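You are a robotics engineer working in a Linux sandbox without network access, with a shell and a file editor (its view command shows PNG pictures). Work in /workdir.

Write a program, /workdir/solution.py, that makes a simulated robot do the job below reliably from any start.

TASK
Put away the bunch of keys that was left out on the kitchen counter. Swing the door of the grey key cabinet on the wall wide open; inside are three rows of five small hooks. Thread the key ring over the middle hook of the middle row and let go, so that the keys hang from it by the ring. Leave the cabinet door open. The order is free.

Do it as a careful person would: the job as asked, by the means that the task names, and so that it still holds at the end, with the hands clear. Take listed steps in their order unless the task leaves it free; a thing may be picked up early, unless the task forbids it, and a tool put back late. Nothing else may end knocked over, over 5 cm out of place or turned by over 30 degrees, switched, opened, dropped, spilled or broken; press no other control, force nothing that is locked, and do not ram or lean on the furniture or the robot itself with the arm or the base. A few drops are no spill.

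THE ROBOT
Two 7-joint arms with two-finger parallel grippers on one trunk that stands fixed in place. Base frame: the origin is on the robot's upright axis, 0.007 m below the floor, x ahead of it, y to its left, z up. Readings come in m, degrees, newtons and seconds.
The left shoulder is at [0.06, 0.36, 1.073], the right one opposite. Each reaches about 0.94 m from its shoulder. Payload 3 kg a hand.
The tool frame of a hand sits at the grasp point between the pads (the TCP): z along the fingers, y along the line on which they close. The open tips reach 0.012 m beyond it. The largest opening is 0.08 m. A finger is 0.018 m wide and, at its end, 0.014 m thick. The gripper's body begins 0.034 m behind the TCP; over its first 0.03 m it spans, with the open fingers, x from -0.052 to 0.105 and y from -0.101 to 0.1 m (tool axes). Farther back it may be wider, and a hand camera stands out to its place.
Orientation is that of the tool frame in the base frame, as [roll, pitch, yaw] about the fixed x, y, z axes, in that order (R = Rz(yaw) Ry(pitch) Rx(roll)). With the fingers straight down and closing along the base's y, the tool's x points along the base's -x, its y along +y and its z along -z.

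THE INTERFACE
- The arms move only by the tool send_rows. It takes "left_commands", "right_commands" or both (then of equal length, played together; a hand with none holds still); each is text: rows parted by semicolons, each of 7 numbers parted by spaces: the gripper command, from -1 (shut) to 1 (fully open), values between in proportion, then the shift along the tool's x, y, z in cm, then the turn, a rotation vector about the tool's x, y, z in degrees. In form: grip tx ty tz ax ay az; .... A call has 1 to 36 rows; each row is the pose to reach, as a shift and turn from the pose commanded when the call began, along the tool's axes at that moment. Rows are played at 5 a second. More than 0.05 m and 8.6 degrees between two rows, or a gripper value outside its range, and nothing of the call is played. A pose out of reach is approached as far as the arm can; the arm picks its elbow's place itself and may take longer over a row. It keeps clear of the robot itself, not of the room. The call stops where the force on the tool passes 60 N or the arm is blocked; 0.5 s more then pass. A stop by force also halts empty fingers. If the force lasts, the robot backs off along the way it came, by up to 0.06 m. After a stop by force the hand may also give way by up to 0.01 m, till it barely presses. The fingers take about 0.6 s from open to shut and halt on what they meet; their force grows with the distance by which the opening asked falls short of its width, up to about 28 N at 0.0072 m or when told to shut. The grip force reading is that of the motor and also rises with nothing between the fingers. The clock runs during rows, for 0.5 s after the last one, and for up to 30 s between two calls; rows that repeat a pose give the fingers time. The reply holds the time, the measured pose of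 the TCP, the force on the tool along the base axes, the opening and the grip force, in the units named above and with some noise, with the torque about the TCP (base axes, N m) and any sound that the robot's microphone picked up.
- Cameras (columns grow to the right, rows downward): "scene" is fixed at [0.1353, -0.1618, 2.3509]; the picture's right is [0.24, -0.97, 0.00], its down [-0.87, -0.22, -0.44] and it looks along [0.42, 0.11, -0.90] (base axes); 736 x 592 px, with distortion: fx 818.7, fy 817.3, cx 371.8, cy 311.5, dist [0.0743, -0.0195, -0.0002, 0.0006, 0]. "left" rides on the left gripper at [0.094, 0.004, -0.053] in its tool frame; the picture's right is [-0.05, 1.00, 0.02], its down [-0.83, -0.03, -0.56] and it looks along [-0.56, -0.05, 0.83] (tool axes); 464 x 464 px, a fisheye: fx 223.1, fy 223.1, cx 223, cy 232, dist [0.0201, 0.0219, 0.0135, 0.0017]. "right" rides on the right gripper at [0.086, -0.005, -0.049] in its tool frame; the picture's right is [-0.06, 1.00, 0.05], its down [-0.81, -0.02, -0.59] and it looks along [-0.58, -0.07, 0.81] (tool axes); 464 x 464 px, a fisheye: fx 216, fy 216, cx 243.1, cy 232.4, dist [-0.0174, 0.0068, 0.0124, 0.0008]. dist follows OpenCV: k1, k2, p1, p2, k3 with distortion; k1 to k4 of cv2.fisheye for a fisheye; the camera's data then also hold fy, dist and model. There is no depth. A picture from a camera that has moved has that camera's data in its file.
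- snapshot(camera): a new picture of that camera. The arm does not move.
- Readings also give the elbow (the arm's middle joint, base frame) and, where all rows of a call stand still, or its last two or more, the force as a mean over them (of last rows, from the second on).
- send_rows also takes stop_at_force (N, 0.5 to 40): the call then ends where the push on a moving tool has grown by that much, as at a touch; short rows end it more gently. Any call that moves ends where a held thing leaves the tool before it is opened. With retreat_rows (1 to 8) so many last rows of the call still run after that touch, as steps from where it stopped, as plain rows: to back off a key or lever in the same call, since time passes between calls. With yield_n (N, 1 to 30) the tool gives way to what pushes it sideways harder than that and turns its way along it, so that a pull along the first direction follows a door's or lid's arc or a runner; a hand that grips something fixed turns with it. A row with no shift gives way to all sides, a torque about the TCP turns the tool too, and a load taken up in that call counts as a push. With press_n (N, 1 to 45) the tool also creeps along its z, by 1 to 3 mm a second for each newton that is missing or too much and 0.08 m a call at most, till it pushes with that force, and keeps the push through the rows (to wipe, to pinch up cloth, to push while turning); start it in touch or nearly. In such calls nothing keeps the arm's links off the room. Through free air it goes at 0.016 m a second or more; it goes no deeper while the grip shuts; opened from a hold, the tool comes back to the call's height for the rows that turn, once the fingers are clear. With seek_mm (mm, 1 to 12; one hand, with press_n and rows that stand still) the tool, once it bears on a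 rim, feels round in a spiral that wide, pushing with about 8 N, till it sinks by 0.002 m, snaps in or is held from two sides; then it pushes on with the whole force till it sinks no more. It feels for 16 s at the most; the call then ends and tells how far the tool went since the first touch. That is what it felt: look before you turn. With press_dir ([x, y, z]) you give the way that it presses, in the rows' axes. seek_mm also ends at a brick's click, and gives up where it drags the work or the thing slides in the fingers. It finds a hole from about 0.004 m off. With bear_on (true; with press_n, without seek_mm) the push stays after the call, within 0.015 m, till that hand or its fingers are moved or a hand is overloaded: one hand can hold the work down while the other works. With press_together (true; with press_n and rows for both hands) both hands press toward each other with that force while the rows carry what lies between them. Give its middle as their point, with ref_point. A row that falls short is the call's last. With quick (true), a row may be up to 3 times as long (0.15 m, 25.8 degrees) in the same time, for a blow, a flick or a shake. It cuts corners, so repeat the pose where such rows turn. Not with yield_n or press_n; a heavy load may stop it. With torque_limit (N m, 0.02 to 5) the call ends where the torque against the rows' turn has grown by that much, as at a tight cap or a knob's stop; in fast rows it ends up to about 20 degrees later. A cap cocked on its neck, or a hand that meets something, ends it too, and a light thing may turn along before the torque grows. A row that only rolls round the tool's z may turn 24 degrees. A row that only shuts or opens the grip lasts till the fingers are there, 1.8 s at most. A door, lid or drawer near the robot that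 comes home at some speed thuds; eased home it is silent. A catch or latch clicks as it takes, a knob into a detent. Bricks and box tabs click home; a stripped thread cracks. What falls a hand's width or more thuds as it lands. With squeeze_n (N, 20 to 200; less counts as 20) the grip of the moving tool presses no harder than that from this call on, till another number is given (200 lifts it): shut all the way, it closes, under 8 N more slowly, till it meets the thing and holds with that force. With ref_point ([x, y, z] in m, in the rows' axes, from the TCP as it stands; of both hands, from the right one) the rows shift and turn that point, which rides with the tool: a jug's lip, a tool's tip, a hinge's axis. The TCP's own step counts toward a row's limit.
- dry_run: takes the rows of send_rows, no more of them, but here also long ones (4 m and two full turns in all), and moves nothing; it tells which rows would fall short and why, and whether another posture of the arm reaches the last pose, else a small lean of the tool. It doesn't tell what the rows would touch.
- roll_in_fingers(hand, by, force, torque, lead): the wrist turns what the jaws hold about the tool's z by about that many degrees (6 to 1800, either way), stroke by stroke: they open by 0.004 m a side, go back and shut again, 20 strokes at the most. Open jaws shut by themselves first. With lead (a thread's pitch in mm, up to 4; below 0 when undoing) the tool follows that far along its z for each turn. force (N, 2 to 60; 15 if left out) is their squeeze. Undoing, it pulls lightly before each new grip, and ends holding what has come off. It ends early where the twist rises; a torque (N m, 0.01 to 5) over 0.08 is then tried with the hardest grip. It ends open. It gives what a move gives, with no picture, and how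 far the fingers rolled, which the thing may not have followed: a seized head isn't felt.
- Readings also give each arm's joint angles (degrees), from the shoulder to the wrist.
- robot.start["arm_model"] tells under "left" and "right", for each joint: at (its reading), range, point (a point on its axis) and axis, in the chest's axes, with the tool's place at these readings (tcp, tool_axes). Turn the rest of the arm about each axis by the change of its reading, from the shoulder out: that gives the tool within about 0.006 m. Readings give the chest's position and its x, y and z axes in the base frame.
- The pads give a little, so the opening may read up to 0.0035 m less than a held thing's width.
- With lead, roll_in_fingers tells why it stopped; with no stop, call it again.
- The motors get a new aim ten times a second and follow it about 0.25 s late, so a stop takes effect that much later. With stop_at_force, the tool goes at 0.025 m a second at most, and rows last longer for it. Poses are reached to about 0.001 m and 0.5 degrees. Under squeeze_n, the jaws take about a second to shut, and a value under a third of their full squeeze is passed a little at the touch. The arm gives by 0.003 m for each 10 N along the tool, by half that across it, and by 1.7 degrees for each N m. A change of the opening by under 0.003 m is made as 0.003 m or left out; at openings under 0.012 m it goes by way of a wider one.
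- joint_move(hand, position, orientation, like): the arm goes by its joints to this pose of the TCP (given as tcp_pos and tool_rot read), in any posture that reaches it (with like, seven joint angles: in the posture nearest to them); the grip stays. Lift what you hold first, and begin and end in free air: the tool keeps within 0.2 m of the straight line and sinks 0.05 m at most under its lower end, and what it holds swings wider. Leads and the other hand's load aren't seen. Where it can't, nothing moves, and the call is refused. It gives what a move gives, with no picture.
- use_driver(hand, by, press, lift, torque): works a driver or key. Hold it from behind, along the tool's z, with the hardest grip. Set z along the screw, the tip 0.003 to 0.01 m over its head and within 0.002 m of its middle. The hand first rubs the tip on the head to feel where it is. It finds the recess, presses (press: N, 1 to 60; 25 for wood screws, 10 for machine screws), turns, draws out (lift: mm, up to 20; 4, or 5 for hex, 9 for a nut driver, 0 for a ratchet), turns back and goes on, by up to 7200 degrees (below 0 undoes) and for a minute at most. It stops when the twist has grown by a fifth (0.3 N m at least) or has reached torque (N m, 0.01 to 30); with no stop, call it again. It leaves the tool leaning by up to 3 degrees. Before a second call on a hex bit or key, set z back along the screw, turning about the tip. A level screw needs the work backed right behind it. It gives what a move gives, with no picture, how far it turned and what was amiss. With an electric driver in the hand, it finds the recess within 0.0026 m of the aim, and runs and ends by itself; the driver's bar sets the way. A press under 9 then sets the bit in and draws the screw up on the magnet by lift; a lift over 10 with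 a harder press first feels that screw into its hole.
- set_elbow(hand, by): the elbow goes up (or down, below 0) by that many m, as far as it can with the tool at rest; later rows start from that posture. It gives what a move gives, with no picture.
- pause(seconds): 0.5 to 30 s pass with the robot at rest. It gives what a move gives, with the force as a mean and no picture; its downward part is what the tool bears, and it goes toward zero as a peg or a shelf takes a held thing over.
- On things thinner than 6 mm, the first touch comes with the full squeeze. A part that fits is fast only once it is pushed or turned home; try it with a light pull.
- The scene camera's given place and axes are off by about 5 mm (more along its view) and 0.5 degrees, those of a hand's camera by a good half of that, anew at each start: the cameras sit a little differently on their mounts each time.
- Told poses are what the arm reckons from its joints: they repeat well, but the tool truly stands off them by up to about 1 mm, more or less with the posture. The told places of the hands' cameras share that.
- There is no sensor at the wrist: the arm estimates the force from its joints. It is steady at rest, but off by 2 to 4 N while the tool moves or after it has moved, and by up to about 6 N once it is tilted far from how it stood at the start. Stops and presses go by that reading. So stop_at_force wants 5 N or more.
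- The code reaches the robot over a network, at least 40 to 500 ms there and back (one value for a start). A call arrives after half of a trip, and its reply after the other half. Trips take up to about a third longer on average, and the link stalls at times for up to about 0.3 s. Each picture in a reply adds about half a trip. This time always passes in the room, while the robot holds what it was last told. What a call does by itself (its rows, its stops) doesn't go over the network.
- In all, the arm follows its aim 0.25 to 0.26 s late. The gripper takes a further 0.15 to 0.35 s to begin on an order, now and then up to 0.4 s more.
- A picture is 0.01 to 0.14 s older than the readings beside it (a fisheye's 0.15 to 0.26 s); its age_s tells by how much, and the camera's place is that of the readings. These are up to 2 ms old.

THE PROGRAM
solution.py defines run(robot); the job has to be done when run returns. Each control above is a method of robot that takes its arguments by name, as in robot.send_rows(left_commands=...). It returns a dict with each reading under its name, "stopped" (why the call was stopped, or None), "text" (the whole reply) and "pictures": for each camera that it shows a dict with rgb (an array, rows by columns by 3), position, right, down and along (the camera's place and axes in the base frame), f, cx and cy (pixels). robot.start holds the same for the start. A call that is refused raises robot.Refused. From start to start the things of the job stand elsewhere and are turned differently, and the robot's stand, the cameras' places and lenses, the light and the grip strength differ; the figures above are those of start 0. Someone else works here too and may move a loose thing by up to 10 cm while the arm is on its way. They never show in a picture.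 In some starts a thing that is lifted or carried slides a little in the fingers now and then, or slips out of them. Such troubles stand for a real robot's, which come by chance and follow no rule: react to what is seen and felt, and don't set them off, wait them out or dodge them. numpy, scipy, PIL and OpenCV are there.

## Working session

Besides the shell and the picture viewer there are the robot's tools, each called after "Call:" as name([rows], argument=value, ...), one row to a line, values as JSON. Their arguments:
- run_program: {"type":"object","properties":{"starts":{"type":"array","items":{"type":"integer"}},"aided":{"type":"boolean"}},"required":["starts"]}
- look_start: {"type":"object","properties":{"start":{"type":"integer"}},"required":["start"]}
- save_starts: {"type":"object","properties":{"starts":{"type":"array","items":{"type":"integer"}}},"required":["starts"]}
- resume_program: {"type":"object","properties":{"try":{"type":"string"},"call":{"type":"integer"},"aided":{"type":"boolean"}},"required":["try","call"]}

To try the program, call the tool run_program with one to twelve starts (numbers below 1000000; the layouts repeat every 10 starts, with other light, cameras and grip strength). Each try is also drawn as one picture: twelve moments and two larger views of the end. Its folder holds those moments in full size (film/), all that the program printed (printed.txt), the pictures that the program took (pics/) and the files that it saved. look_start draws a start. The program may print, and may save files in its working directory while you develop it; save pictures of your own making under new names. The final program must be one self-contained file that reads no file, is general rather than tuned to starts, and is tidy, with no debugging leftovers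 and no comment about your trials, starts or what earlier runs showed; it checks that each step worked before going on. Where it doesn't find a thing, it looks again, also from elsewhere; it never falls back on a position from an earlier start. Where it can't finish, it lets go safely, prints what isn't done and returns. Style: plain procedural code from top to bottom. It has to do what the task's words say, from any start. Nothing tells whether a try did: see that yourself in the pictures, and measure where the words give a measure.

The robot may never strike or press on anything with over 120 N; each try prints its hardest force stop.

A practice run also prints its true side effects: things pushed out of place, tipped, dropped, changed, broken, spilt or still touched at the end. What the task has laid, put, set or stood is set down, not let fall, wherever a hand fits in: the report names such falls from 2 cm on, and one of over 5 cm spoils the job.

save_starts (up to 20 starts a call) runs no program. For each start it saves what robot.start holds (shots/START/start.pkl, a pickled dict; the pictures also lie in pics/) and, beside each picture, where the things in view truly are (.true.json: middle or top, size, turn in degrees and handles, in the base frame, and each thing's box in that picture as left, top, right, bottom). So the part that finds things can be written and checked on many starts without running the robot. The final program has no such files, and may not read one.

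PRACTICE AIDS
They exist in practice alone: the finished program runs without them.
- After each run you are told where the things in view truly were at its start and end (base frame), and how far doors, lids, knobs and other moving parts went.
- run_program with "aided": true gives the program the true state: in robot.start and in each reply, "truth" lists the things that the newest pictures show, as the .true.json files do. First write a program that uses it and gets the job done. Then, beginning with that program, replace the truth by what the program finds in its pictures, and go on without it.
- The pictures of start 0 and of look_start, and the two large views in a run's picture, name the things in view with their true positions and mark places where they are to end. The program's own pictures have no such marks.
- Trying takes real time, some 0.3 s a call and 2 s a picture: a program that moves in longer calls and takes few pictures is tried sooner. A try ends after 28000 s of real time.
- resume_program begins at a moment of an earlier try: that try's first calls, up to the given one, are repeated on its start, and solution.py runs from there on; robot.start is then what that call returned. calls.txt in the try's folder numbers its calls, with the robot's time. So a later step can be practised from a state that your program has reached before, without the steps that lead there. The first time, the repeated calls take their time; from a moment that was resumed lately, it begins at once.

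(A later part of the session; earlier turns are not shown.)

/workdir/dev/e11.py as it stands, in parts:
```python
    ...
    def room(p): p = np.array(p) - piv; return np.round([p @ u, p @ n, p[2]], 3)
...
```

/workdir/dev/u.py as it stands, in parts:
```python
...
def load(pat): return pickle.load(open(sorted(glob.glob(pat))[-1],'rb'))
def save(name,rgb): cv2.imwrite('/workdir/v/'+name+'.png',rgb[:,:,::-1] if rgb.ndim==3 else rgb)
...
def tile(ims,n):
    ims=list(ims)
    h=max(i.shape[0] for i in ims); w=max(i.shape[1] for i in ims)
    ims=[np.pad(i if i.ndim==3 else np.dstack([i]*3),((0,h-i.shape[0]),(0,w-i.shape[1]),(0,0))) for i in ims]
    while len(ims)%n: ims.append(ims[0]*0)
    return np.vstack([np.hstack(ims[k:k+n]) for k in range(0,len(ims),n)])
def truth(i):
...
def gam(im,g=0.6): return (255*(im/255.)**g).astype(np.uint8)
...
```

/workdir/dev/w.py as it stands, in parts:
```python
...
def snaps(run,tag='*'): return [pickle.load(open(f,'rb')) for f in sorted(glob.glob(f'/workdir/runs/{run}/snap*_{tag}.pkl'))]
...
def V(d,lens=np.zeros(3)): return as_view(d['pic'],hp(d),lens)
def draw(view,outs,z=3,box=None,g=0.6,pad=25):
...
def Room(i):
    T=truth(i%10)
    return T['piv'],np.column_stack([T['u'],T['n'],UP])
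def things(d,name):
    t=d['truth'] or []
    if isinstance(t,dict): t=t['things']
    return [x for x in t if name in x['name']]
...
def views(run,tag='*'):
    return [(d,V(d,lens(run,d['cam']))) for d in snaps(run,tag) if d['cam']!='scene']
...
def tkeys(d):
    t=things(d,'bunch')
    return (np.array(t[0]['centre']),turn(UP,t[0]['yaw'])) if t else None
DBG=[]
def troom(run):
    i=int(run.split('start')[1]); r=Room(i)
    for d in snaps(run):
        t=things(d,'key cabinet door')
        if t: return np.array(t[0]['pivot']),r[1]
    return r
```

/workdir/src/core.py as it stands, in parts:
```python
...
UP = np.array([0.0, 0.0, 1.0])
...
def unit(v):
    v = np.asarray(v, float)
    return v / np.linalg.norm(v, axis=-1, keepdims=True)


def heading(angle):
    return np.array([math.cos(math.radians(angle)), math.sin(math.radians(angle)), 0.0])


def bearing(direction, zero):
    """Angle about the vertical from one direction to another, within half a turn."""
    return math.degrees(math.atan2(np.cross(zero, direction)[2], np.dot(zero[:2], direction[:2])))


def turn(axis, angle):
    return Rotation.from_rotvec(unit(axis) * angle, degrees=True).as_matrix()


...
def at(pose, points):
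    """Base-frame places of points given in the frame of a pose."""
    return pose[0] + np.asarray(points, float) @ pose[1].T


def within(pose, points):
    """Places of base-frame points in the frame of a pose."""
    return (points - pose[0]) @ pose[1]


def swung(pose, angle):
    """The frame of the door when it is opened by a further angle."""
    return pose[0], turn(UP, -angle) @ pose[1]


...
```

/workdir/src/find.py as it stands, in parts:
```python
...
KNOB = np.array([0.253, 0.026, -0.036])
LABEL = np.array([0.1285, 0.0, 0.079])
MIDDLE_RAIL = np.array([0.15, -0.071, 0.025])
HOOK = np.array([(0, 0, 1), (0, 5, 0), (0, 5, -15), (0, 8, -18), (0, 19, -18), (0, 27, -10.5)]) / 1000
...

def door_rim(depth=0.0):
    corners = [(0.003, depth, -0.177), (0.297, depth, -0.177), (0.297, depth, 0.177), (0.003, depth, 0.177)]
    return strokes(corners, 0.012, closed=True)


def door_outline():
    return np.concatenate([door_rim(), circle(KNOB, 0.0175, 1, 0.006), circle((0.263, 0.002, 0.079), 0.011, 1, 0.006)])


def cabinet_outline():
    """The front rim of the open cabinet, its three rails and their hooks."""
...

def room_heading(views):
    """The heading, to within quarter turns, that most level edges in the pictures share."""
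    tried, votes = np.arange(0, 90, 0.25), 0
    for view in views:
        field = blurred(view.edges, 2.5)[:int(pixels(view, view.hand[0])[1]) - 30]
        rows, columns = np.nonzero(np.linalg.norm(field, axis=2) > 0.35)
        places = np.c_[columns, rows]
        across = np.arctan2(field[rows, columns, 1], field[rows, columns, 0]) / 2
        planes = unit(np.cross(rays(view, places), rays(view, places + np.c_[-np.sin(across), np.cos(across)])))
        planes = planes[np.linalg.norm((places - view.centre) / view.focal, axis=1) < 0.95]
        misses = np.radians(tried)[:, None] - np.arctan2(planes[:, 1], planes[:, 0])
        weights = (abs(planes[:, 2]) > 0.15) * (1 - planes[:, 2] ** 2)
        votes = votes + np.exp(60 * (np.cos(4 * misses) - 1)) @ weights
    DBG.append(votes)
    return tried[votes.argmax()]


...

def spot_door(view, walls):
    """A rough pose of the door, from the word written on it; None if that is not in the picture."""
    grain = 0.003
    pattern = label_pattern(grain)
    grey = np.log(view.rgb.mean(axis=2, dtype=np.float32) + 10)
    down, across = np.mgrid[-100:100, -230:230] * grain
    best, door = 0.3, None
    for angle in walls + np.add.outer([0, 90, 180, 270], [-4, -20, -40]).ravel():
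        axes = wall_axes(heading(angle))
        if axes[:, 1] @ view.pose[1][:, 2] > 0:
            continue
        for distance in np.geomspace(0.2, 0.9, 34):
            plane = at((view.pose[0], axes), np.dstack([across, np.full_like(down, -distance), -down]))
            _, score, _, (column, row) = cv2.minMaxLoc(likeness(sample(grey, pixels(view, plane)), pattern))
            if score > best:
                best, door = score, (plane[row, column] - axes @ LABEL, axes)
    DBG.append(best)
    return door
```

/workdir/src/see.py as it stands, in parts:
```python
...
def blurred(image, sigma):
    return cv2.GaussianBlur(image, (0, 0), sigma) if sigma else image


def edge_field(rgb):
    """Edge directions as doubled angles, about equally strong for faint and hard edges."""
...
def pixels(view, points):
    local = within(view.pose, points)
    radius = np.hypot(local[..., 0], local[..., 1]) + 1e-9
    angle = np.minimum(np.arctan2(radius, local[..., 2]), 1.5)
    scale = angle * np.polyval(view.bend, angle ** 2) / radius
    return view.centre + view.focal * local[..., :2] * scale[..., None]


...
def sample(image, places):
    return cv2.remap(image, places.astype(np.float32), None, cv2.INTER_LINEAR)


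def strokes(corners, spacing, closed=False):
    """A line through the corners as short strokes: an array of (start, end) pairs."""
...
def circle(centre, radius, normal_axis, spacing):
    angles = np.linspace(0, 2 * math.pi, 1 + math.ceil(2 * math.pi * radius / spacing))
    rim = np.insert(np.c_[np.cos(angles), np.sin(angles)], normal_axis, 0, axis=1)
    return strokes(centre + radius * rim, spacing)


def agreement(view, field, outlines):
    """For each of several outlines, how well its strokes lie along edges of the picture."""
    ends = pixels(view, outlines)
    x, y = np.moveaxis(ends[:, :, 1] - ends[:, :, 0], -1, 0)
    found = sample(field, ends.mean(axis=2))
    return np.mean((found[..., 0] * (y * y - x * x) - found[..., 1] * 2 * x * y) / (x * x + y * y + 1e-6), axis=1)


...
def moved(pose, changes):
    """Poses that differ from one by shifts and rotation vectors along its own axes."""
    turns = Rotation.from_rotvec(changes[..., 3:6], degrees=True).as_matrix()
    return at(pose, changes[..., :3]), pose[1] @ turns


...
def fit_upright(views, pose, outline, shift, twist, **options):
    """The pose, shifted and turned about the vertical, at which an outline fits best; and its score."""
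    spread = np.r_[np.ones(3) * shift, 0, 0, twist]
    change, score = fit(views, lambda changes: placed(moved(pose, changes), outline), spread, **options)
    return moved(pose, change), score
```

```bash
cd /workdir && ls runs | tail -30; ls runs/023* | head -80; cat dev/u.py; cat dev/audit.py; cat dev/lg
```

```text
014_start6
015_start6
016_start6
017_start10
017_start12
017_start13
017_start14
017_start7
017_start9
018_start13
018_start14
018_start6
018_start7
019_start13
019_start14
019_start7
020_start1
020_start4
021_start13
021_start4
021_start8
021_start9
022_start13
022_start7
022_start9
023_start13
023_start2
023_start6
023_start7
023_start9
runs/023_start13:
calls.txt
film
film.png
log.txt
pics
printed.txt
snap001_.pkl
snap002_.pkl
snap003_.pkl
snap004_.pkl
snap005_.pkl
snap006_.pkl
snap007_ajar.pkl
snap008_ajar.pkl
snap009_ajar.pkl
snap010_ajar.pkl
snap011_true_keys.pkl
snap012_fetch.pkl
snap013_report.pkl
snap014_report.pkl
snap015_true_keys.pkl
snap016_true_keys.pkl
snap017_fetch.pkl
snap018_fetch.pkl
snap019_report.pkl
snap020_report.pkl
snap021_.pkl
snap022_.pkl
snap023_report.pkl
snap024_report.pkl
snap025_report.pkl
snap026_report.pkl
snap027_report.pkl
snap028_report.pkl
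snap029_report.pkl
snap030_report.pkl
snap031_report.pkl
snap032_report.pkl
solution.py

runs/023_start2:
calls.txt
film
film.png
log.txt
pics
printed.txt
snap001_.pkl
snap002_.pkl
snap003_.pkl
snap004_.pkl
snap005_.pkl
snap006_.pkl
snap007_ajar.pkl
snap008_ajar.pkl
snap009_ajar.pkl
snap010_ajar.pkl
snap011_true_keys.pkl
snap012_fetch.pkl
snap013_report.pkl
snap014_report.pkl
snap015_true_keys.pkl
snap016_true_keys.pkl
snap017_fetch.pkl
snap018_fetch.pkl
snap019_report.pkl
snap020_report.pkl
snap021_.pkl
snap022_.pkl
snap023_report.pkl
snap024_report.pkl
snap025_report.pkl
snap026_report.pkl
snap027_report.pkl
snap028_report.pkl
snap029_report.pkl
snap030_report.pkl
snap031_report.pkl
snap032_report.pkl
import glob, json, sys
exec(open('/workdir/dev/base.py').read()); exec(open('/workdir/dev/cam.py').read())
np.set_printoptions(precision=4,suppress=True,linewidth=200)
def load(pat): return pickle.load(open(sorted(glob.glob(pat))[-1],'rb'))
def save(name,rgb): cv2.imwrite('/workdir/v/'+name+'.png',rgb[:,:,::-1] if rgb.ndim==3 else rgb)
def grid(im,res,step,col=(0,255,0)):
    im=im.copy(); h,w=im.shape[:2]; o=im.copy()
    for k in range(-100,100):
        x=int(round((w-1)/2+k*step/res)); y=int(round((h-1)/2+k*step/res))
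        cv2.line(o,(x,0),(x,h),col,1); cv2.line(o,(0,y),(w,y),col,1)
    im=cv2.addWeighted(im,.8,o,.2,0)
    for k in range(-100,100):
        x=int(round((w-1)/2+k*step/res)); y=int(round((h-1)/2+k*step/res))
        cv2.putText(im,'%g'%round(k*step*1000),(x,10),0,.35,(255,255,0)); cv2.putText(im,'%g'%round(k*step*1000),(0,y),0,.35,(255,255,0))
    return im
def tile(ims,n):
    ims=list(ims)
    h=max(i.shape[0] for i in ims); w=max(i.shape[1] for i in ims)
    ims=[np.pad(i if i.ndim==3 else np.dstack([i]*3),((0,h-i.shape[0]),(0,w-i.shape[1]),(0,0))) for i in ims]
    while len(ims)%n: ims.append(ims[0]*0)
    return np.vstack([np.hstack(ims[k:k+n]) for k in range(0,len(ims),n)])
def truth(i):
    T={}
    for j in (i%10,i%10+10,i):
        for f in glob.glob(f'/workdir/shots/{j}/pics/*.true.json'):
            for t in json.load(open(f))['things']: T[t['name'].split()[-1]]=t
    d=T['door']; piv=np.array(d['pivot']); c=np.array(d['centre'])
    h=np.array(d['handles'][0])
    u=turn(UP,d['now']+math.degrees(math.atan2(0.026,0.253)))@unit((h-piv)*[1,1,0])
    T.update(piv=piv,u=u,n=np.cross(u,UP),now=d['now'],knob=h)
    return T
def gam(im,g=0.6): return (255*(im/255.)**g).astype(np.uint8)
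from scipy.optimize import least_squares
def corrected(d, x):
    pic=dict(d['pic']); p,R=pose(d['cam'],d['read'])
    Q=Rot.from_rotvec(R@x[3:6]).as_matrix()
    pic['position']=pic['position']+R@x[:3]
    for k in ('right','down','along'): pic[k]=Q@pic[k]
    if len(x)>6:
        pic['f']=pic['f']*(1+x[6]); pic['fy']=pic['fy']*(1+x[6]); pic['cx']+=x[7]*100; pic['cy']+=x[8]*100
    return pic
exec(open('/workdir/dev/u.py').read())
import re
SIDE=1
def links(model,q):
    R,t,P,A=np.eye(3),np.zeros(3),[],[]
    for angle,a0,point,axis in zip(q,model['at'],np.array(model['point']),np.array(model['axis'])):
        P.append(R@point+t); A.append(R@axis); Q=turn(axis,angle-a0); R,t=R@Q,R@(point-Q@point)+t
    tcp=R@model['tcp']+t; T=R@np.array(model['tool_axes']).T
    s=[('elbow',P[3]+A[3]*d,.06) for d in (-.06,0,.06)]+[('upper',P[1]+unit(P[2]-P[1])*d,.06) for d in (.12,.2)]
    s+=[('fore',P[4]+A[4]*z*np.sign(A[4]@(P[4]-P[3]))-A[5]*y*SIDE,r) for y,z,r in [(0,-.3,.058),(0,-.22,.055),(.052,-.18,.04),(.08,-.14,.03),(.088,-.09,.03),(.082,0,.052),(0,0,.052)]]
    s+=[('wrist',P[6]+T[:,2]*z,.047) for z in (-.035,.02,.07)]
    s+=[('hand',tcp+T@[x,y,z],.02) for x in (-.03,.015) for y in (-.08,0,.08) for z in (-.054,-.085)]+[('cam',tcp+T@[.105,0,-.065],.022)]
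    return s,tcp
def box(p,lo,hi): return np.linalg.norm(np.maximum(np.maximum(np.array(lo)-p,p-np.array(hi)),0))
def audit(run,lim=0.06,show=True):
    i=int(run.split('start')[1]); T=truth(i%10); piv,u,n=T['piv'],T['u'],T['n']; M=np.column_stack([u,n,UP])
    rd=load(f'/workdir/runs/{run}/snap001*')['read']; mod=rd['arm_model']; q={h:np.array(mod[h]['at']) for h in mod}; a=T['now']; out=[]
    for line in open(f'/workdir/runs/{run}/log.txt'):
        m=re.match(r'(\d+) (\w+) (\S*) (left|right) t .* o (\S+) (\S+) q (\[.*?\])',line)
        if not m: continue
        k,name,where,h,o,f,q1=m.groups(); q1=np.array(eval(q1)); best={}
        tcp=(links(mod[h],q1)[1]+[0,0,1.073]-piv)@M
        pulling='ajar' in where and float(f)>10
        for fr in np.linspace(0,1,15 if name=='joint_move' else 2)[1:]:
            for tag,p,r in links(mod[h],q[h]+(q1-q[h])*fr)[0]:
                p=p+[0,0,1.073]-piv; w=p@M; d=p@(turn(UP,-a)@M)
                for ob,dist in dict(door=min(box(d,(0,-.012,-.18),(.3,0,.18)),np.linalg.norm(d-[.253,.026,-.036])-.018),cab=box(w,(0,-.09,-.18),(.3,-.012,.18)),wall=w[1]+.08,micro=box(w,(-.6,-.04,-.39),(-.231,.44,-.1)),counter=box(w,(-.7,-.1,-1.3),(-.045,2,-.39)),coffee=box(w,(-.6,.46,-.39),(-.2,1.2,-.05)),cup=box(w,(-.7,-.1,.17),(-.27,2,1))).items():
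                    if ob=='door' and pulling: continue
                    if dist-r<best.get(ob,(9,))[0]: best[ob]=(round(dist-r,3),tag)
        if pulling: a=math.degrees(math.atan2(tcp[1],tcp[0]))-5.9
        elif a>45 and h=='left' and tcp[0]<.09 and tcp[1]<.22 and tcp[2]>-.08: a=101
        q[h]=q1
        near={o:(float(v[0]),v[1]) for o,v in best.items() if v[0]<(lim*1.7 if name=='joint_move' else lim)}
        out.append((k,name,where,h,near))
        if near and show: print(k,name[:5],where,h,np.round(tcp,2),near)
    return out
if __name__=='__main__':
    for r in sys.argv[1:]: print(r); audit(r)
#!/bin/bash
grep -v ' snap ' /workdir/runs/$1/log.txt | sed 's/F \[[^]]*\]//; s/send_rows//; s/, /,/g' | cut -c1-${3:-135} | sed -n "${2:-1,999}p"
```

View /workdir/start0/pics/000_scene.png

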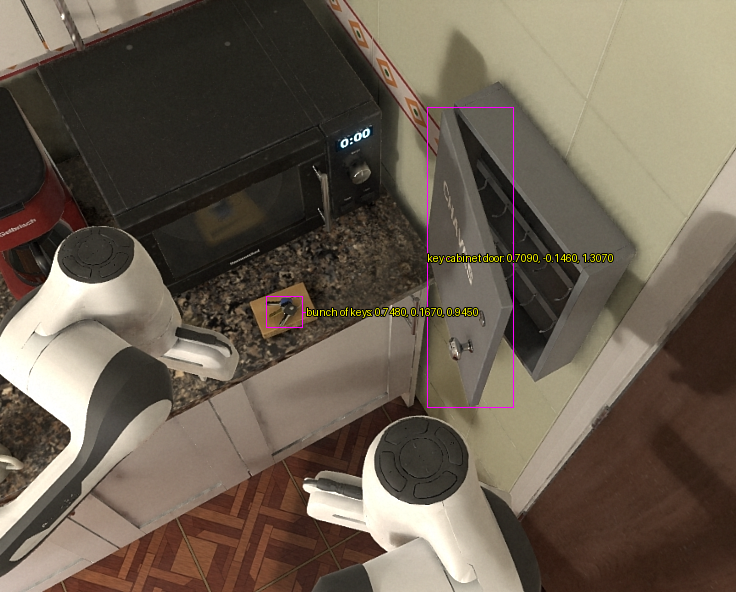

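```bash
cd /workdir && cat > /tmp/a.py <<'E'
exec(open('/workdir/dev/w.py').read())
ims=[]
for run in ('023_start2','023_start9'):
    D=[d for d in snaps(run) if 'fetch' in d['tag']]
    print(run,[(d['tag'],d['cam']) for d in D])
    for d in D[:1]+D[1:2]+D[3:5]+D[-5:-1]:
        ims.append(gam(d['pic']['rgb'],0.7))
save('t',tile(ims,4))
E
python /tmp/a.py
```

```text
023_start2 [('fetch/true_keys', 'left'), ('fetch', 'left'), ('fetch/report', 'left'), ('fetch/report', 'left'), ('fetch/true_keys', 'left'), ('fetch/true_keys', 'left'), ('fetch', 'left'), ('fetch', 'left'), ('fetch/report', 'left'), ('fetch/report', 'left')]
023_start9 [('fetch/true_keys', 'left'), ('fetch', 'left'), ('fetch/report', 'left'), ('fetch/report', 'left'), ('fetch/true_keys', 'left'), ('fetch/true_keys', 'right'), ('fetch', 'right'), ('fetch', 'right'), ('fetch/report', 'right'), ('fetch/report', 'right')]
```

View /workdir/v/t.png

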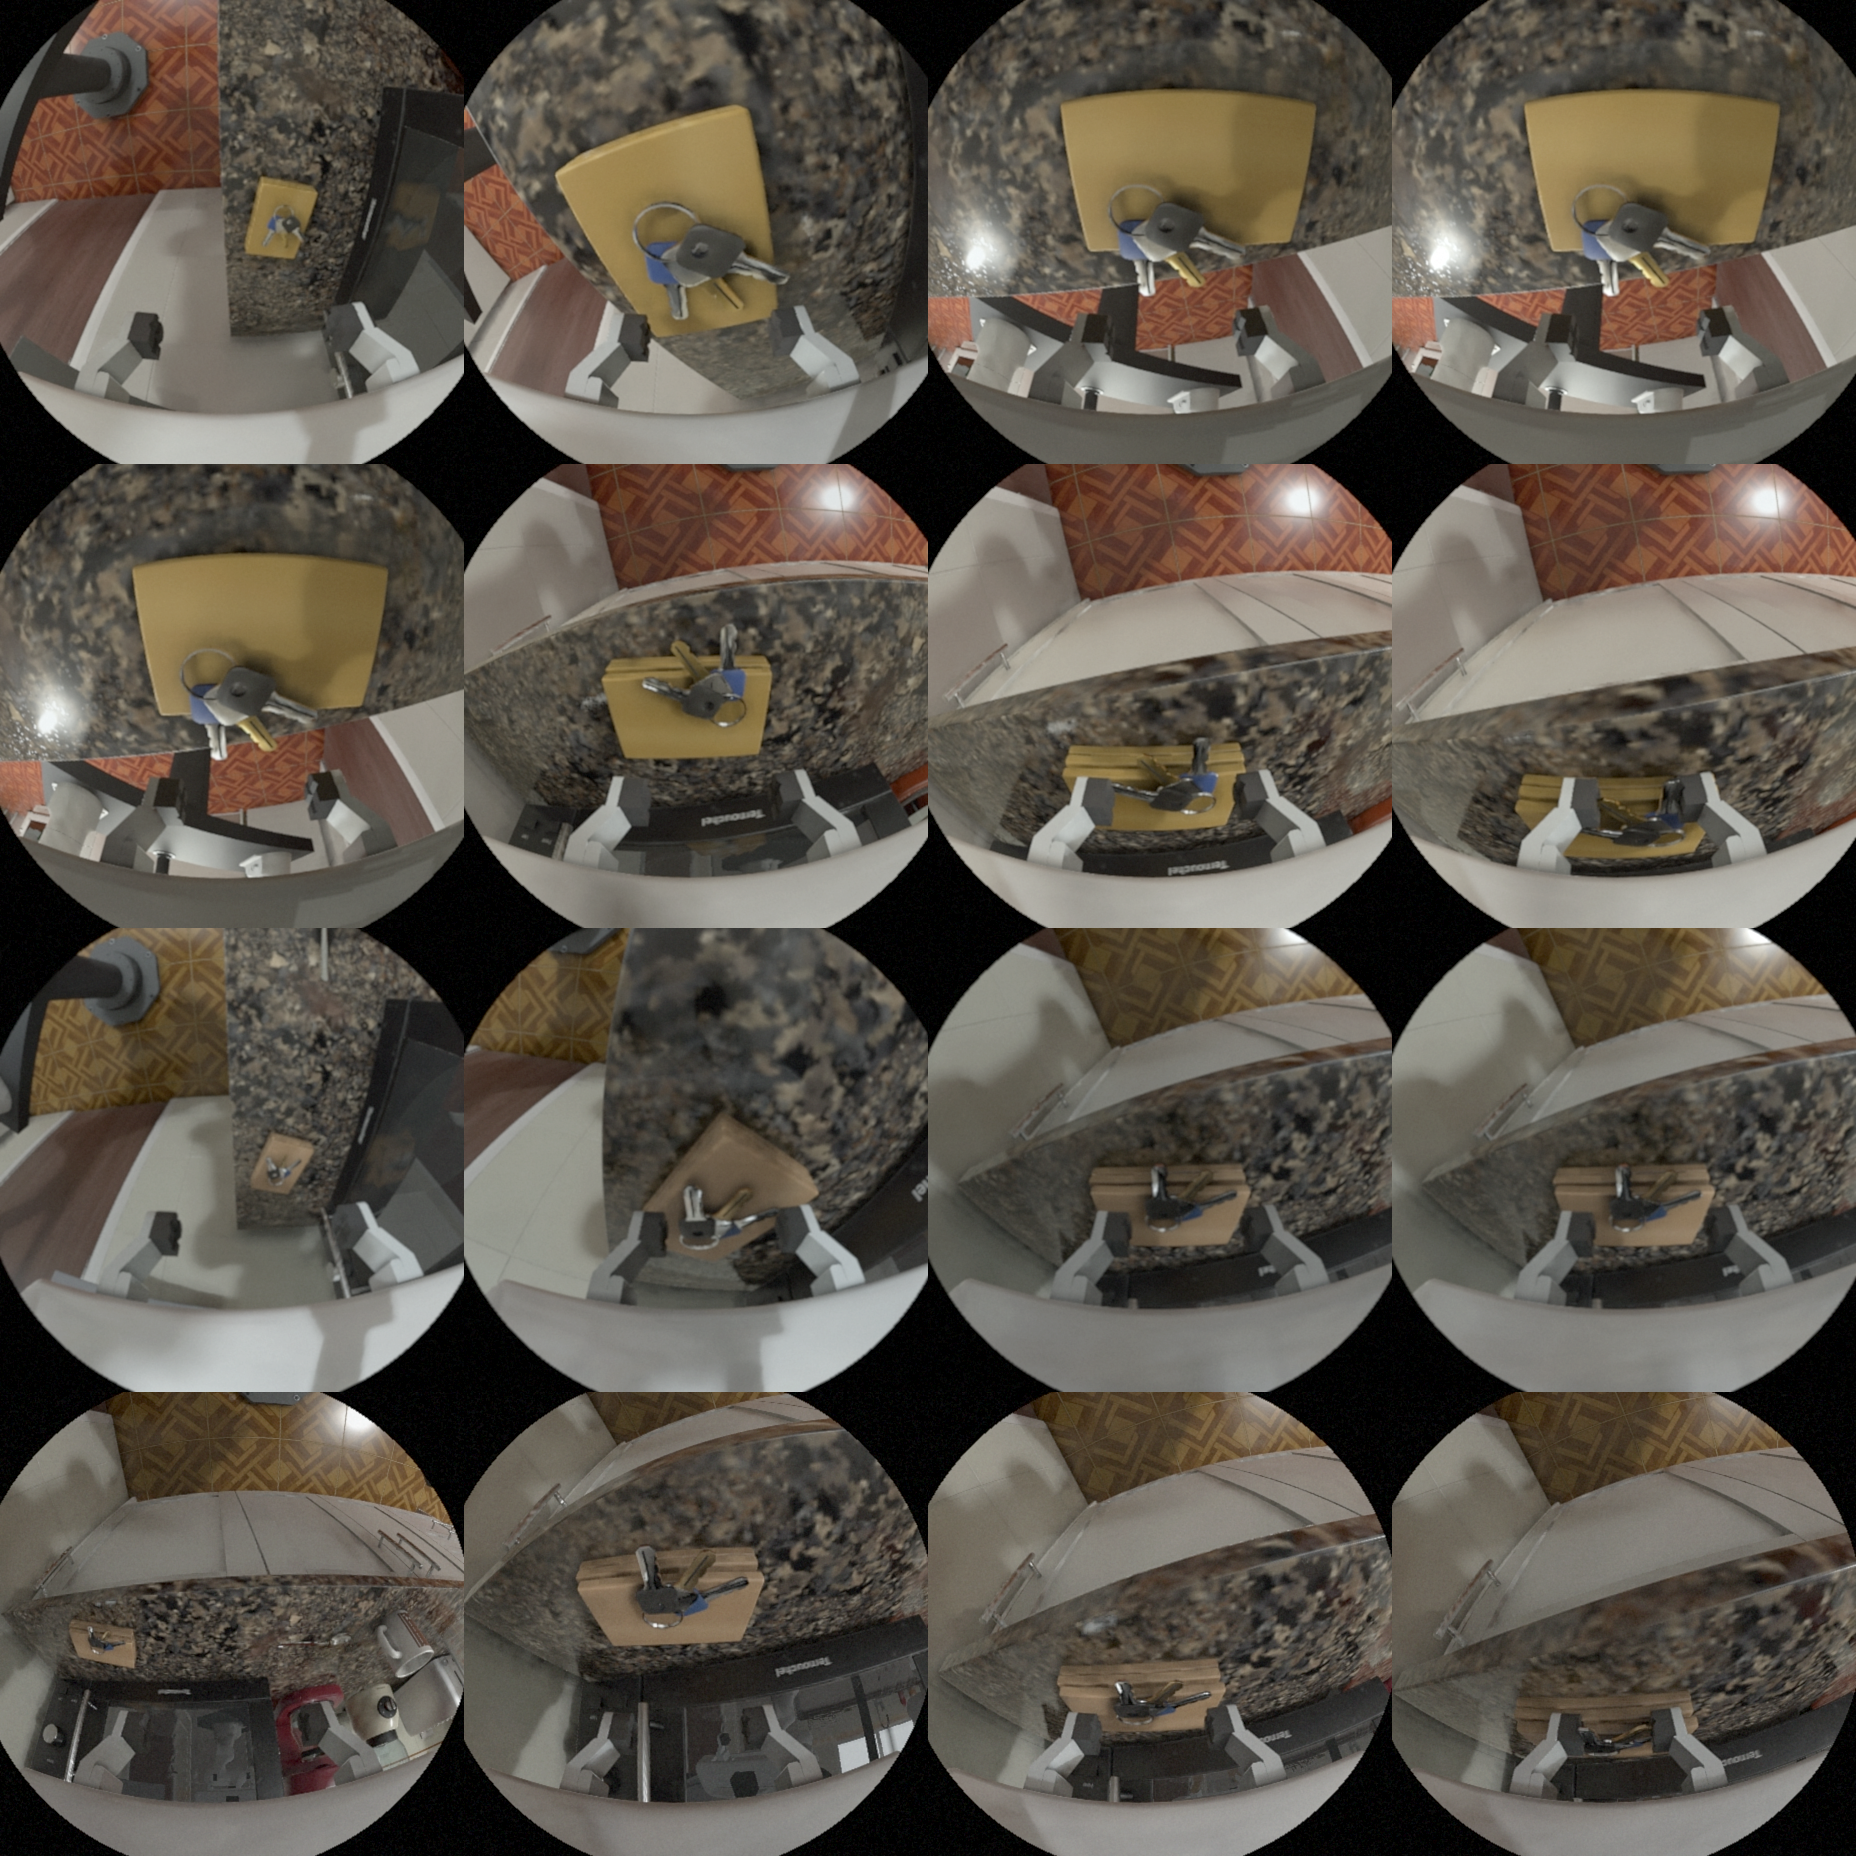

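```bash
cd /workdir && cat >> src/find.py <<'E'
# ---------------------------------------------------------------- seeing the keys

RING = np.array([-0.0222, -0.0008, 0.0])
FAN = ((-30.0, -0.0011), (1.4, 0.0011), (32.5, 0.0034))
PLAQUE = np.array([0.055, 0.0375, 0.0])


def keys_outline():
    """The ring and the three keys that fan out from it along x, as seen from above."""
    sides = [strokes([(9.5, 10.9, 0), (25.6, 10.9, 0)], 2.4), strokes([(30.6, 4.3, 0), (55, 4.3, 0)], 3.5)]
    ends = [strokes([(x, -half, 0), (x, half, 0)], 2.4) for x, half in ((6.5, 8), (28.6, 8), (57, 2))]
    key = np.concatenate(sides + [side * [1, -1, 1] for side in sides] + ends + [circle((13.2, 0, 0), 3.5, 2, 2.8)])
    outline = circle(UP * 0.0014, 0.0135, 2, 0.0027)
    for angle, height in FAN:
        covered = np.all(abs(outline.mean(axis=1) @ turn(UP, angle) - (0.0177, 0, 0)) < 0.0115, axis=1)
        outline = np.concatenate([outline[~covered], at((UP * height, turn(UP, angle)), key / 1000)])
    return RING + outline


def plaque_outline():
    return strokes(PLAQUE * [(1, 1, 0), (-1, 1, 0), (-1, -1, 0), (1, -1, 0)], 0.004, closed=True)


def spot_flat(view, outline, area, extent, heights=(0,)):
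    """The level pose within an area at which an outline matches a picture best; and its score."""
    grain, margin = 0.0012, 60
    rows, columns = (np.arange(-half, half, grain) for half in np.add(extent[::-1], margin * grain))
    planes = [at(area, np.dstack(np.broadcast_arrays(columns, rows[:, None], height))) for height in heights]
    fields = [blurred(edge_field(sample(view.rgb, pixels(view, plane))), 0.8) for plane in planes]
    best, pose = -1, None
    for angle in range(0, 360, 5):
        ends = outline @ turn(UP, angle).T
        x, y, _ = unit(ends[:, 1] - ends[:, 0]).T
        column, row, _ = np.round(ends.mean(axis=1) / grain).astype(int).T + margin
        kernel = np.zeros((2 * margin + 1, 2 * margin + 1, 2), np.float32)
        kernel[row, column] = np.c_[y * y - x * x, -2 * x * y] / len(ends)
        for plane, field in zip(planes, fields):
            scores = sum(cv2.matchTemplate(field[..., k], kernel[..., k], cv2.TM_CCORR) for k in (0, 1))
            _, score, _, (column, row) = cv2.minMaxLoc(scores)
            DBG.append((score, angle, plane[row + margin, column + margin]))
            if score > best:
                best, pose = score, (plane[row + margin, column + margin], area[1] @ turn(UP, angle))
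    return pose, best


E
cat > /tmp/a.py <<'E'
exec(open('/workdir/dev/w.py').read())
O=keys_outline(); print(len(O))
for run in sorted(glob.glob('/workdir/runs/02[0-3]*')):
    run=run.split('/')[-1]; room=troom(run)
    vs=views(run,'true_keys')
    if not vs: continue
    d,v=vs[0]; k=tkeys(d)
    area=at(room,[-0.13,0.24,-0.375]),np.column_stack([room[1][:,1],room[1][:,0],UP])
    t=time.time(); DBG.clear()
    p,s=spot_flat(v,O,area,(0.24,0.11),(-0.02,0,0.02))
    riv=max(x[0] for x in DBG if np.linalg.norm((x[2]-k[0])[:2])>0.012 or abs(bearing(area[1]@heading(x[1]),k[1][:,0]))>15)
    print(run,np.linalg.det(area[1]).round(),round(s,2),round(riv,2),np.round(within(k,p[0])*1000),round(bearing(p[1][:,0],k[1][:,0])),round(time.time()-t,1), 'dist',np.linalg.norm(v.pose[0]-k[0]).round(2))
E
python /tmp/a.py
```

```text
132
020_start1 1.0 0.51 0.29 [ -2.  -1. -12.] 0 1.1 dist 0.22
020_start4 1.0 0.44 0.38 [ -3.  -3. -13.] 0 1.1 dist 0.24
021_start13 1.0 0.55 0.32 [-1. -3.  8.] 1 1.1 dist 0.23
021_start4 1.0 0.43 0.38 [ -3.  -3. -13.] 0 1.1 dist 0.24
021_start8 1.0 0.46 0.37 [ 8. -0.  8.] 2 1.1 dist 0.3
021_start9 1.0 0.44 0.35 [7. 4. 7.] 3 1.1 dist 0.29
022_start13 1.0 0.56 0.32 [-1. -3.  8.] 1 1.1 dist 0.23
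022_start7 1.0 0.49 0.43 [6. 2. 7.] 2 1.1 dist 0.31
022_start9 1.0 0.44 0.35 [7. 5. 7.] 3 1.1 dist 0.29
023_start13 1.0 0.44 0.31 [-2. -3.  8.] 1 1.1 dist 0.3
023_start2 1.0 0.44 0.37 [-4. -2.  8.] -5 1.1 dist 0.32
023_start6 1.0 0.4 0.33 [3. 3. 8.] 2 1.1 dist 0.3
023_start7 1.0 0.37 0.3 [8. 3. 7.] 2 1.1 dist 0.39
023_start9 1.0 0.36 0.29 [10.  6.  7.] 3 1.1 dist 0.36
```

```bash
cd /workdir && cat > /tmp/a.py <<'E'
exec(open('/workdir/dev/w.py').read())
O=keys_outline(); print(len(O))
def tplaque(d):
    t=things(d,'plaque')
    if not t: return None
    t=max(t,key=lambda x:x['centre'][2]); return np.array(t['centre'])+UP*0.004,turn(UP,t['yaw'])
for run in sorted(glob.glob('/workdir/runs/02[013]*')):
    run=run.split('/')[-1]; room=troom(run)
    vs=views(run,'true_keys')
    if not vs: continue
    d,v=vs[0]; k=tkeys(d); q=tplaque(d)
    area=at(room,[-0.13,0.24,-0.375]),np.column_stack([room[1][:,1],room[1][:,0],UP])
    t=time.time(); DBG.clear()
    p,s=spot_flat(v,O,area,(0.24,0.11),(-0.02,0,0.02))
    riv=max([x[0] for x in DBG if np.linalg.norm((x[2]-k[0])[:2])>0.04]+[0])
    r=max([x for x in DBG if np.linalg.norm((x[2]-k[0])[:2])>0.012 or abs(bearing(area[1]@heading(x[1]),k[1][:,0]))>15],key=lambda x:x[0])
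    print(run,round(s,2),round(riv,2),round(r[0],2),np.round(within(k,r[2])*1000),round(bearing(area[1]@heading(r[1]),k[1][:,0])),end=' | ')
    DBG.clear(); p,s=spot_flat(v,plaque_outline(),area,(0.24,0.11),(-0.02,0,0.02))
    riv=max([x[0] for x in DBG if np.linalg.norm((x[2]-k[0])[:2])>0.04]+[0])
    print(round(s,2),round(riv,2),np.round(within(q,p[0])*1000),round(bearing(p[1][:,0],q[1][:,0]))%180)
E
python /tmp/a.py
```

```text
132
020_start1 0.51 0.22 0.29 [ -6. -13. -12.] -35 | 0.69 0.54 [ 1.  0. -8.] 178
020_start4 0.44 0.2 0.38 [ -9.  -8. -33.] 0 | 0.56 0.41 [ 3.  1. -9.] 2
021_start13 0.55 0.22 0.32 [-4.  9.  8.] 31 | 0.74 0.42 [ 2.  2. -9.] 0
021_start4 0.43 0.2 0.38 [ -9.  -8. -33.] 0 | 0.55 0.43 [ 3.  1. -9.] 2
021_start8 0.46 0.23 0.37 [-12.  -1. -12.] 2 | 0.62 0.44 [ 8. -1. -8.] 179
021_start9 0.44 0.23 0.35 [-21. -10. -33.] 3 | 0.71 0.46 [-15. -10.  11.] 2
023_start13 0.44 0.2 0.31 [ 10.  10. -32.] -4 | 0.75 0.38 [-6. -6. 11.] 0
023_start2 0.44 0.19 0.37 [ 23.   6. -32.] -5 | 0.69 0.39 [-11.  -5.  11.] 1
023_start6 0.4 0.19 0.33 [-17.  -8. -32.] 2 | 0.77 0.4 [-8. -6. 11.] 177
023_start7 0.37 0.19 0.3 [-15.  -2. -13.] 2 | 0.54 0.35 [-15.  -2.  11.] 177
023_start9 0.36 0.23 0.29 [-24. -12. -33.] 3 | 0.54 0.5 [-19. -13.  11.] 177
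```

```bash
cd /workdir && cat > /tmp/a.py <<'E'
exec(open('/workdir/dev/w.py').read())
for i in sorted(range(20),key=lambda i:i%10):
    room=Room(i); u,n,_=room[1].T
    T={}
    for f in glob.glob(f'/workdir/shots/{i}/pics/*.true.json'):
        for t in json.load(open(f))['things']: T[t['name']]=t
    k=[t for m,t in T.items() if 'bunch' in m]; P=sorted([t for m,t in T.items() if 'plaque' in m],key=lambda t:-t['centre'][2])
    st=pickle.load(open(f'/workdir/shots/{i}/start.pkl','rb')); DBG.clear()
    w=room_heading([V({'pic':st['pictures'][h],'read':st,'cam':h}) for h in ('left','right')]); votes=np.roll(DBG[0],-int(w*4))
    D=[t for m,t in T.items() if 'door' in m]
    print(i,'riv %.2f'%(votes[40:-40].max()/votes[0]),'door',D and D[0]['now'],end=' ')
    if k: print(within(room,np.array(k[0]['centre'])),'h',round(bearing(heading(k[0]['yaw']),n)),k[0].get('tilt'),end=' ')
    for p in P[:3]: print(within(room,np.array(p['centre']))[:2],round(bearing(heading(p['yaw']),n))%180,end=' ')
    print()
E
python /tmp/a.py
```

```text
0 riv 0.59 door 18.2 [-0.1018  0.2384 -0.362 ] h 0 0 
10 riv 0.85 door 18.2 [-0.1018  0.2384 -0.362 ] h 0 0 
1 riv 0.46 door 0.0 [-0.1086  0.308  -0.363 ] h 15 0 
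11 riv 0.29 door 0.0 [-0.1086  0.308  -0.363 ] h 15 0 
2 riv 0.71 door 14.3 [-0.1119  0.2408 -0.363 ] h -175 0 
12 riv 0.65 door 14.3 [-0.1119  0.2408 -0.363 ] h -175 0 
3 riv 0.64 door 19.4 [-0.1089  0.2942 -0.363 ] h 154 0 
13 riv 0.61 door 19.4 [-0.1089  0.2942 -0.363 ] h 154 0 
4 riv 0.38 door 0.0 [-0.1197  0.2814 -0.362 ] h -5 0 
14 riv 0.41 door 0.0 [-0.1197  0.2814 -0.362 ] h -5 0 
5 riv 0.41 door 15.3 [-0.1216  0.272  -0.362 ] h -166 0 
15 riv 0.47 door 15.3 [-0.1216  0.272  -0.362 ] h -166 0 
6 riv 0.41 door 16.6 [-0.1238  0.282  -0.363 ] h -2 0 
16 riv 0.46 door 16.6 [-0.1238  0.282  -0.363 ] h -2 0 
7 riv 0.59 door 0.0 [-0.0914  0.1244 -0.362 ] h -2 0 
17 riv 0.50 door 0.0 [-0.0914  0.1244 -0.362 ] h -2 0 
8 riv 0.80 door 18.4 [-0.1078  0.143  -0.363 ] h 8 0 
18 riv 0.61 door 18.4 [-0.1078  0.144  -0.363 ] h 8 0 
9 riv 0.32 door 20.4 [-0.1078  0.1622 -0.362 ] h -13 0 
19 riv 0.55 door 20.4 [-0.1078  0.1622 -0.362 ] h -13 0 
```

```bash
cd /workdir && python - <<'E'
s=open('src/find.py').read()
s=s.replace('''def room_heading(views):
    """The heading, to within quarter turns, that most level edges in the pictures share."""
    tried, votes = np.arange(0, 90, 0.25), 0
''','''def angle_to_walls(views, door):
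    """How far a door stands open, judged by the headings that most level edges in the room share."""
    tried, votes = np.arange(-6, 36, 0.25), 0
''').replace('''        planes = planes[np.linalg.norm((places - view.centre) / view.focal, axis=1) < 0.95]
        misses = np.radians(tried)[:, None] - np.arctan2(planes[:, 1], planes[:, 0])
''','''        planes = planes[np.linalg.norm((places - view.centre) / view.focal, axis=1) < 0.95] @ door[1]
        misses = np.radians(tried)[:, None] + np.arctan2(planes[:, 1], planes[:, 0])
''').replace('''    DBG.append(votes)
''','').replace('def spot_door(view, walls):','def spot_door(view):').replace('''    best, door = 0.3, None
    for angle in walls + np.add.outer([0, 90, 180, 270], [-4, -20, -40]).ravel():
''','''    best, door = 0.6, None
    for angle in range(0, 360, 10):
''').replace("            DBG.append((score, angle, plane[row + margin, column + margin]))\n","")
open('src/find.py','w').write(s)
E
cat > /tmp/a.py <<'E'
exec(open('/workdir/dev/w.py').read())
for run in sorted(glob.glob('/workdir/runs/02[013]*')):
    run=run.split('/')[-1]; room=troom(run); i=int(run.split('start')[1]); a0=truth(i%10)['now']; td=swung(room,a0)
    st=pickle.load(open(f'/workdir/shots/{i}/start.pkl','rb'))
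    sv=[V({'pic':st['pictures'][h],'read':st,'cam':h}) for h in ('left','right')]
    d,v=[x for x in views(run,'') if x[0]['cam']=='left'][0]
    A=[x[1] for x in views(run,'ajar')]
    t=time.time(); DBG.clear(); door=spot_door(v)
    def e(p): return '%s %s %.1f'%(np.round(within(td,p[0])*1000),np.round((within(td,at(p,KNOB))-KNOB)*1000),bearing(p[1][:,0],td[1][:,0]))
    print(run,'%.1fs %.2f'%(time.time()-t,DBG[0]),e(door),end=' | ')
    door,s=fit_upright([v],door,door_outline(),.015,6,blurs=(6,5,4,3,2,1,1,0,0,0)); print(e(door),round(s,2),end=' | ')
    a=angle_to_walls(sv,door); print('wall %.1f'%bearing(swung(door,-a)[1][:,0],room[1][:,0]),end=' | ')
    for k in (1,2):
        if A: door,s=fit_upright([v]+A[:k],door,door_outline(),.005,2); print(e(door),round(s,2),end=' | ')
    print()
E
python /tmp/a.py
```

```text
020_start1 4.9s 0.90 [  6. -18.   0.] [3. 3. 0.] -4.8 | [ 4.  1. -0.] [ 3.  9. -0.] -1.9 0.8 | wall -0.9 | [2. 0. 1.] [1. 2. 1.] -0.5 0.92 | [ 1. -1.  0.] [0. 2. 0.] -0.7 0.76 | 
020_start4 5.0s 0.90 [  3. -13.   2.] [  3. -17.   2.] 1.0 | [ 3. 12. -0.] [ 4.  9. -0.] 0.6 0.66 | wall -0.9 | [1. 1. 1.] [1. 1. 1.] 0.1 0.76 | [1. 1. 1.] [1. 1. 1.] -0.1 0.76 | 
021_start13 4.9s 0.86 [10. 12. -2.] [ 9. 22. -2.] -2.2 | [ 1.  2. -1.] [ 1.  3. -1.] -0.1 1.08 | wall -0.5 | [ 0.  3. -0.] [ 0.  3. -0.] 0.0 1.05 | [ 0.  3. -0.] [ 0.  3. -0.] 0.0 0.88 | 
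021_start4 5.0s 0.90 [  7. -16.   1.] [-0. 23.  1.] -9.0 | [ 4. 11. -1.] [ 4.  7. -1.] 1.0 0.69 | wall -0.7 | [2. 2. 1.] [2. 1. 1.] 0.1 0.8 | [-0. -1.  1.] [-0.  2.  1.] -0.7 0.69 | 
021_start8 5.1s 0.81 [-4. -3.  2.] [-4. -6.  2.] 0.5 | [3. 1. 1.] [2. 4. 1.] -0.7 0.84 | wall -0.6 | [-0.  1. -1.] [-0.  2. -1.] -0.2 0.92 | [-0.  1. -1.] [-0.  2. -1.] -0.4 0.86 | 
021_start9 4.8s 0.92 [ 1. -6. -4.] [ 1. -3. -4.] -0.9 | [ 5.  2. -6.] [ 5.  2. -6.] 0.1 0.88 | wall -0.6 | 
023_start13 4.9s 0.85 [25. 21. -5.] [13. 74. -5.] -12.2 | [ 1.  3. -1.] [ 1.  4. -1.] -0.2 1.07 | wall -0.4 | [ 0.  3. -1.] [ 0.  3. -1.] -0.0 1.07 | [-0.  2. -1.] [-0.  3. -1.] -0.1 0.89 | 
023_start2 4.7s 0.90 [ 8.  5. -2.] [ 6. 17. -2.] -2.7 | [2. 3. 0.] [2. 2. 0.] 0.1 1.02 | wall -0.2 | [1. 3. 0.] [1. 2. 0.] 0.1 1.01 | [1. 2. 0.] [1. 2. 0.] 0.0 0.83 | 
023_start6 4.7s 0.92 [ 7. -6. -1.] [ 3. 19. -1.] -5.7 | [ 4. -0. -1.] [ 3.  4. -1.] -0.9 0.85 | wall -0.5 | [ 2.  0. -1.] [ 1.  3. -1.] -0.6 0.89 | [ 1. -0. -1.] [ 1.  2. -1.] -0.6 0.78 | 
023_start7 4.7s 0.91 [ 5.  5. -2.] [  6. -11.  -2.] 3.6 | [ 3. -0. -2.] [ 1. 10. -2.] -2.3 0.84 | wall -1.0 | [ 0.  1. -0.] [ 0.  4. -0.] -0.7 0.89 | [1. 0. 0.] [1. 3. 0.] -0.5 0.78 | 
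023_start9 4.8s 0.91 [ 1. -6. -3.] [ 0. -2. -3.] -0.9 | [ 5.  3. -6.] [ 5.  3. -6.] -0.0 0.87 | wall -0.4 | [ 3.  1. -3.] [ 3.  2. -3.] -0.0 0.86 | [ 2.  0. -2.] [ 2.  2. -2.] -0.4 0.74 | 
```

```bash
cd /workdir && python - <<'E'
s=open('src/find.py').read()
s=s.replace('def door_rim(depth=0.0):','def door_rim(depth):').replace("[door_rim(), circle(KNOB, 0.0175, 1, 0.006), circle((0.263, 0.002, 0.079), 0.011, 1, 0.006)]","[door_rim(0.002), circle(KNOB, 0.0175, 1, 0.006), circle(LOCK, 0.011, 1, 0.006)]").replace("LABEL = np","LOCK = np.array([0.263, 0.004, 0.079])\nLABEL = np").replace("range(0, 360, 10):\n        axes = wall","range(0, 360, 12):\n        axes = wall")
s=s.replace('''# ---------------------------------------------------------------- seeing the keys
''','''def door_angle(views, cabinet):
    """How far the door stands open."""
    angles = np.arange(-3, 140, 0.5)
    outline = np.concatenate([door_rim(0.002), door_rim(-0.012)])
    outlines = np.array([at(swung(cabinet, angle), outline) for angle in angles])
    scores = sum(agreement(view, blurred(view.edges, 2), outlines) for view in views)
    DBG.append(scores)
    return angles[scores.argmax()]


# ---------------------------------------------------------------- seeing the keys
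''')
open('src/find.py','w').write(s)
E
cat > /tmp/a.py <<'E'
exec(open('/workdir/dev/w.py').read())
tip=MIDDLE_RAIL+HOOK[-1]
rng=np.random.default_rng(1)
for run in sorted(glob.glob('/workdir/runs/02[013]*')):
    run=run.split('/')[-1]; room=troom(run); i=int(run.split('start')[1]); a0=truth(i%10)['now']; td=swung(room,a0)
    A=[x[1] for x in views(run,'ajar')]; Rp=[x for x in views(run,'report') if x[0]['tag']=='report']
    if len(Rp)<10: continue
    B=[x[1] for x in views(run,'')][-2:]
    rough=moved((room[0],room[1]),np.r_[rng.normal(size=3)*0.002,0,0,0.7])
    print(run,a0,end=' ')
    for v in A[:1]+A[2:]+B+[Rp[0][1],Rp[-1][1]]:
        DBG.clear(); a=door_angle([v],rough); s=DBG[0]; k=s.argmax(); r=s.copy(); r[max(k-14,0):k+14]=0
        print('%.0f(%.2f %.2f)'%(a,s[k],r.max()),end=' ')
    print()
    for sel in ([0],[0,1],[0,1,2],[1,2]):
        p,s=fit_upright([Rp[k][1] for k in sel],rough,cabinet_outline(),.004,1)
        print('   ',np.round((within(room,at(p,tip))-tip)*1000,1),round(bearing(p[1][:,0],room[1][:,0]),1),round(s,2),end=' |')
    print()
E
python /tmp/a.py
```

```text
020_start1 0.0 0(0.37 0.26) 50(0.24 0.09) 49(0.37 0.27) 2(0.49 0.40) 2(0.50 0.41) 18(0.29 0.28) -3(0.29 0.24) 
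    [-0.1  0.7 -4.1] 0.4 0.07 |    [ 0.6 -2.4  1.9] 0.0 0.19 |    [ 1.1 -2.9  1.6] 0.3 0.24 |    [ 0.7 -2.6  1.9] 0.2 0.34 |
021_start4 0.0 2(0.36 0.24) 49(0.24 0.12) 48(0.40 0.28) -3(0.32 0.29) -3(0.33 0.20) -3(0.27 0.23) -3(0.29 0.27) 
    [ 0.5 -4.1  1. ] -0.4 0.4 |    [-0.3 -4.5  1.2] -0.1 0.34 |    [-1.3 -3.2  2. ] 0.0 0.33 |    [-2.1 -3.8  2.7] -0.8 0.35 |
021_start8 18.4 19(0.43 0.16) 50(0.33 0.20) 48(0.42 0.27) 48(0.41 0.28) -3(0.37 0.26) -0(0.34 0.23) -3(0.33 0.27) 
    [-0.7 -1.6  0.6] -0.1 0.36 |    [-0.7 -5.   0.3] 0.1 0.36 |    [-0.9 -4.2  0.7] -0.1 0.34 |    [-2.5 -2.2  1.9] -0.0 0.36 |
023_start13 19.4 20(0.38 0.14) 50(0.24 0.14) 50(0.35 0.26) -3(0.36 0.32) -3(0.36 0.25) -2(0.35 0.25) -2(0.38 0.28) 
    [ 0.6 -2.   0.5] 0.0 0.42 |    [ 0.3 -5.   0.6] -0.1 0.36 |    [-0.3 -3.8  1.5] 0.2 0.33 |    [-2.  -3.   2.8] -0.1 0.36 |
023_start2 14.3 16(0.39 0.15) 52(0.25 0.11) 49(0.44 0.29) -3(0.30 0.26) -3(0.37 0.24) -3(0.30 0.21) -3(0.34 0.27) 
    [-1.8 -3.5  2.1] -0.8 0.36 |    [-1.6 -3.7  2.7] -0.9 0.34 |    [-1.7 -3.4  3.3] -0.6 0.32 |    [-0.7 -4.1  3.7] -0.3 0.32 |
023_start6 16.6 17(0.37 0.13) 50(0.22 0.09) 50(0.36 0.27) -1(0.31 0.26) -3(0.27 0.17) -2(0.28 0.22) -3(0.29 0.21) 
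    [ 1.1 -1.8  1.6] -0.1 0.34 |    [-0.2 -3.3  1.8] -0.1 0.32 |    [-0.  -2.8  2.1] 0.2 0.3 |    [-0.2 -3.8  2.7] -0.5 0.3 |
023_start7 0.0 2(0.42 0.29) 50(0.23 0.12) 49(0.43 0.28) -3(0.34 0.31) -3(0.37 0.23) -3(0.30 0.24) -3(0.37 0.31) 
    [-1.1 -3.1  1.6] -1.1 0.32 |    [-1.4 -2.2  2.6] -0.9 0.34 |    [-1.2 -3.   3.6] -0.9 0.32 |    [-1.6 -1.8  4.1] -0.4 0.36 |
023_start9 20.4 21(0.38 0.18) 50(0.23 0.09) 49(0.43 0.33) 0(0.31 0.21) -3(0.33 0.24) -2(0.26 0.21) -3(0.25 0.21) 
    [-0.  -2.6  1.2] -0.2 0.32 |    [-0.2 -4.3  0.8] -0.3 0.32 |    [-0.3 -3.1  1.9] 0.2 0.3 |    [-2.3 -2.8  2.6] -0.6 0.33 |
```

```bash
cd /workdir && cat > /tmp/a.py <<'E'
exec(open('/workdir/dev/w.py').read())
ims=[]
for run in ('023_start2',):
    room=troom(run)
    Rp=[x for x in views(run,'report') if x[0]['tag']=='report']
    for k in (0,1,2,3):
        d,v=Rp[k]
        ims.append(draw(v,[at(room,cabinet_outline()),at(swung(room,101.5),door_rim(-0.012))],z=2,g=0.5))
save('t',tile(ims,2))
E
python /tmp/a.py
```

```text
(no output)
```

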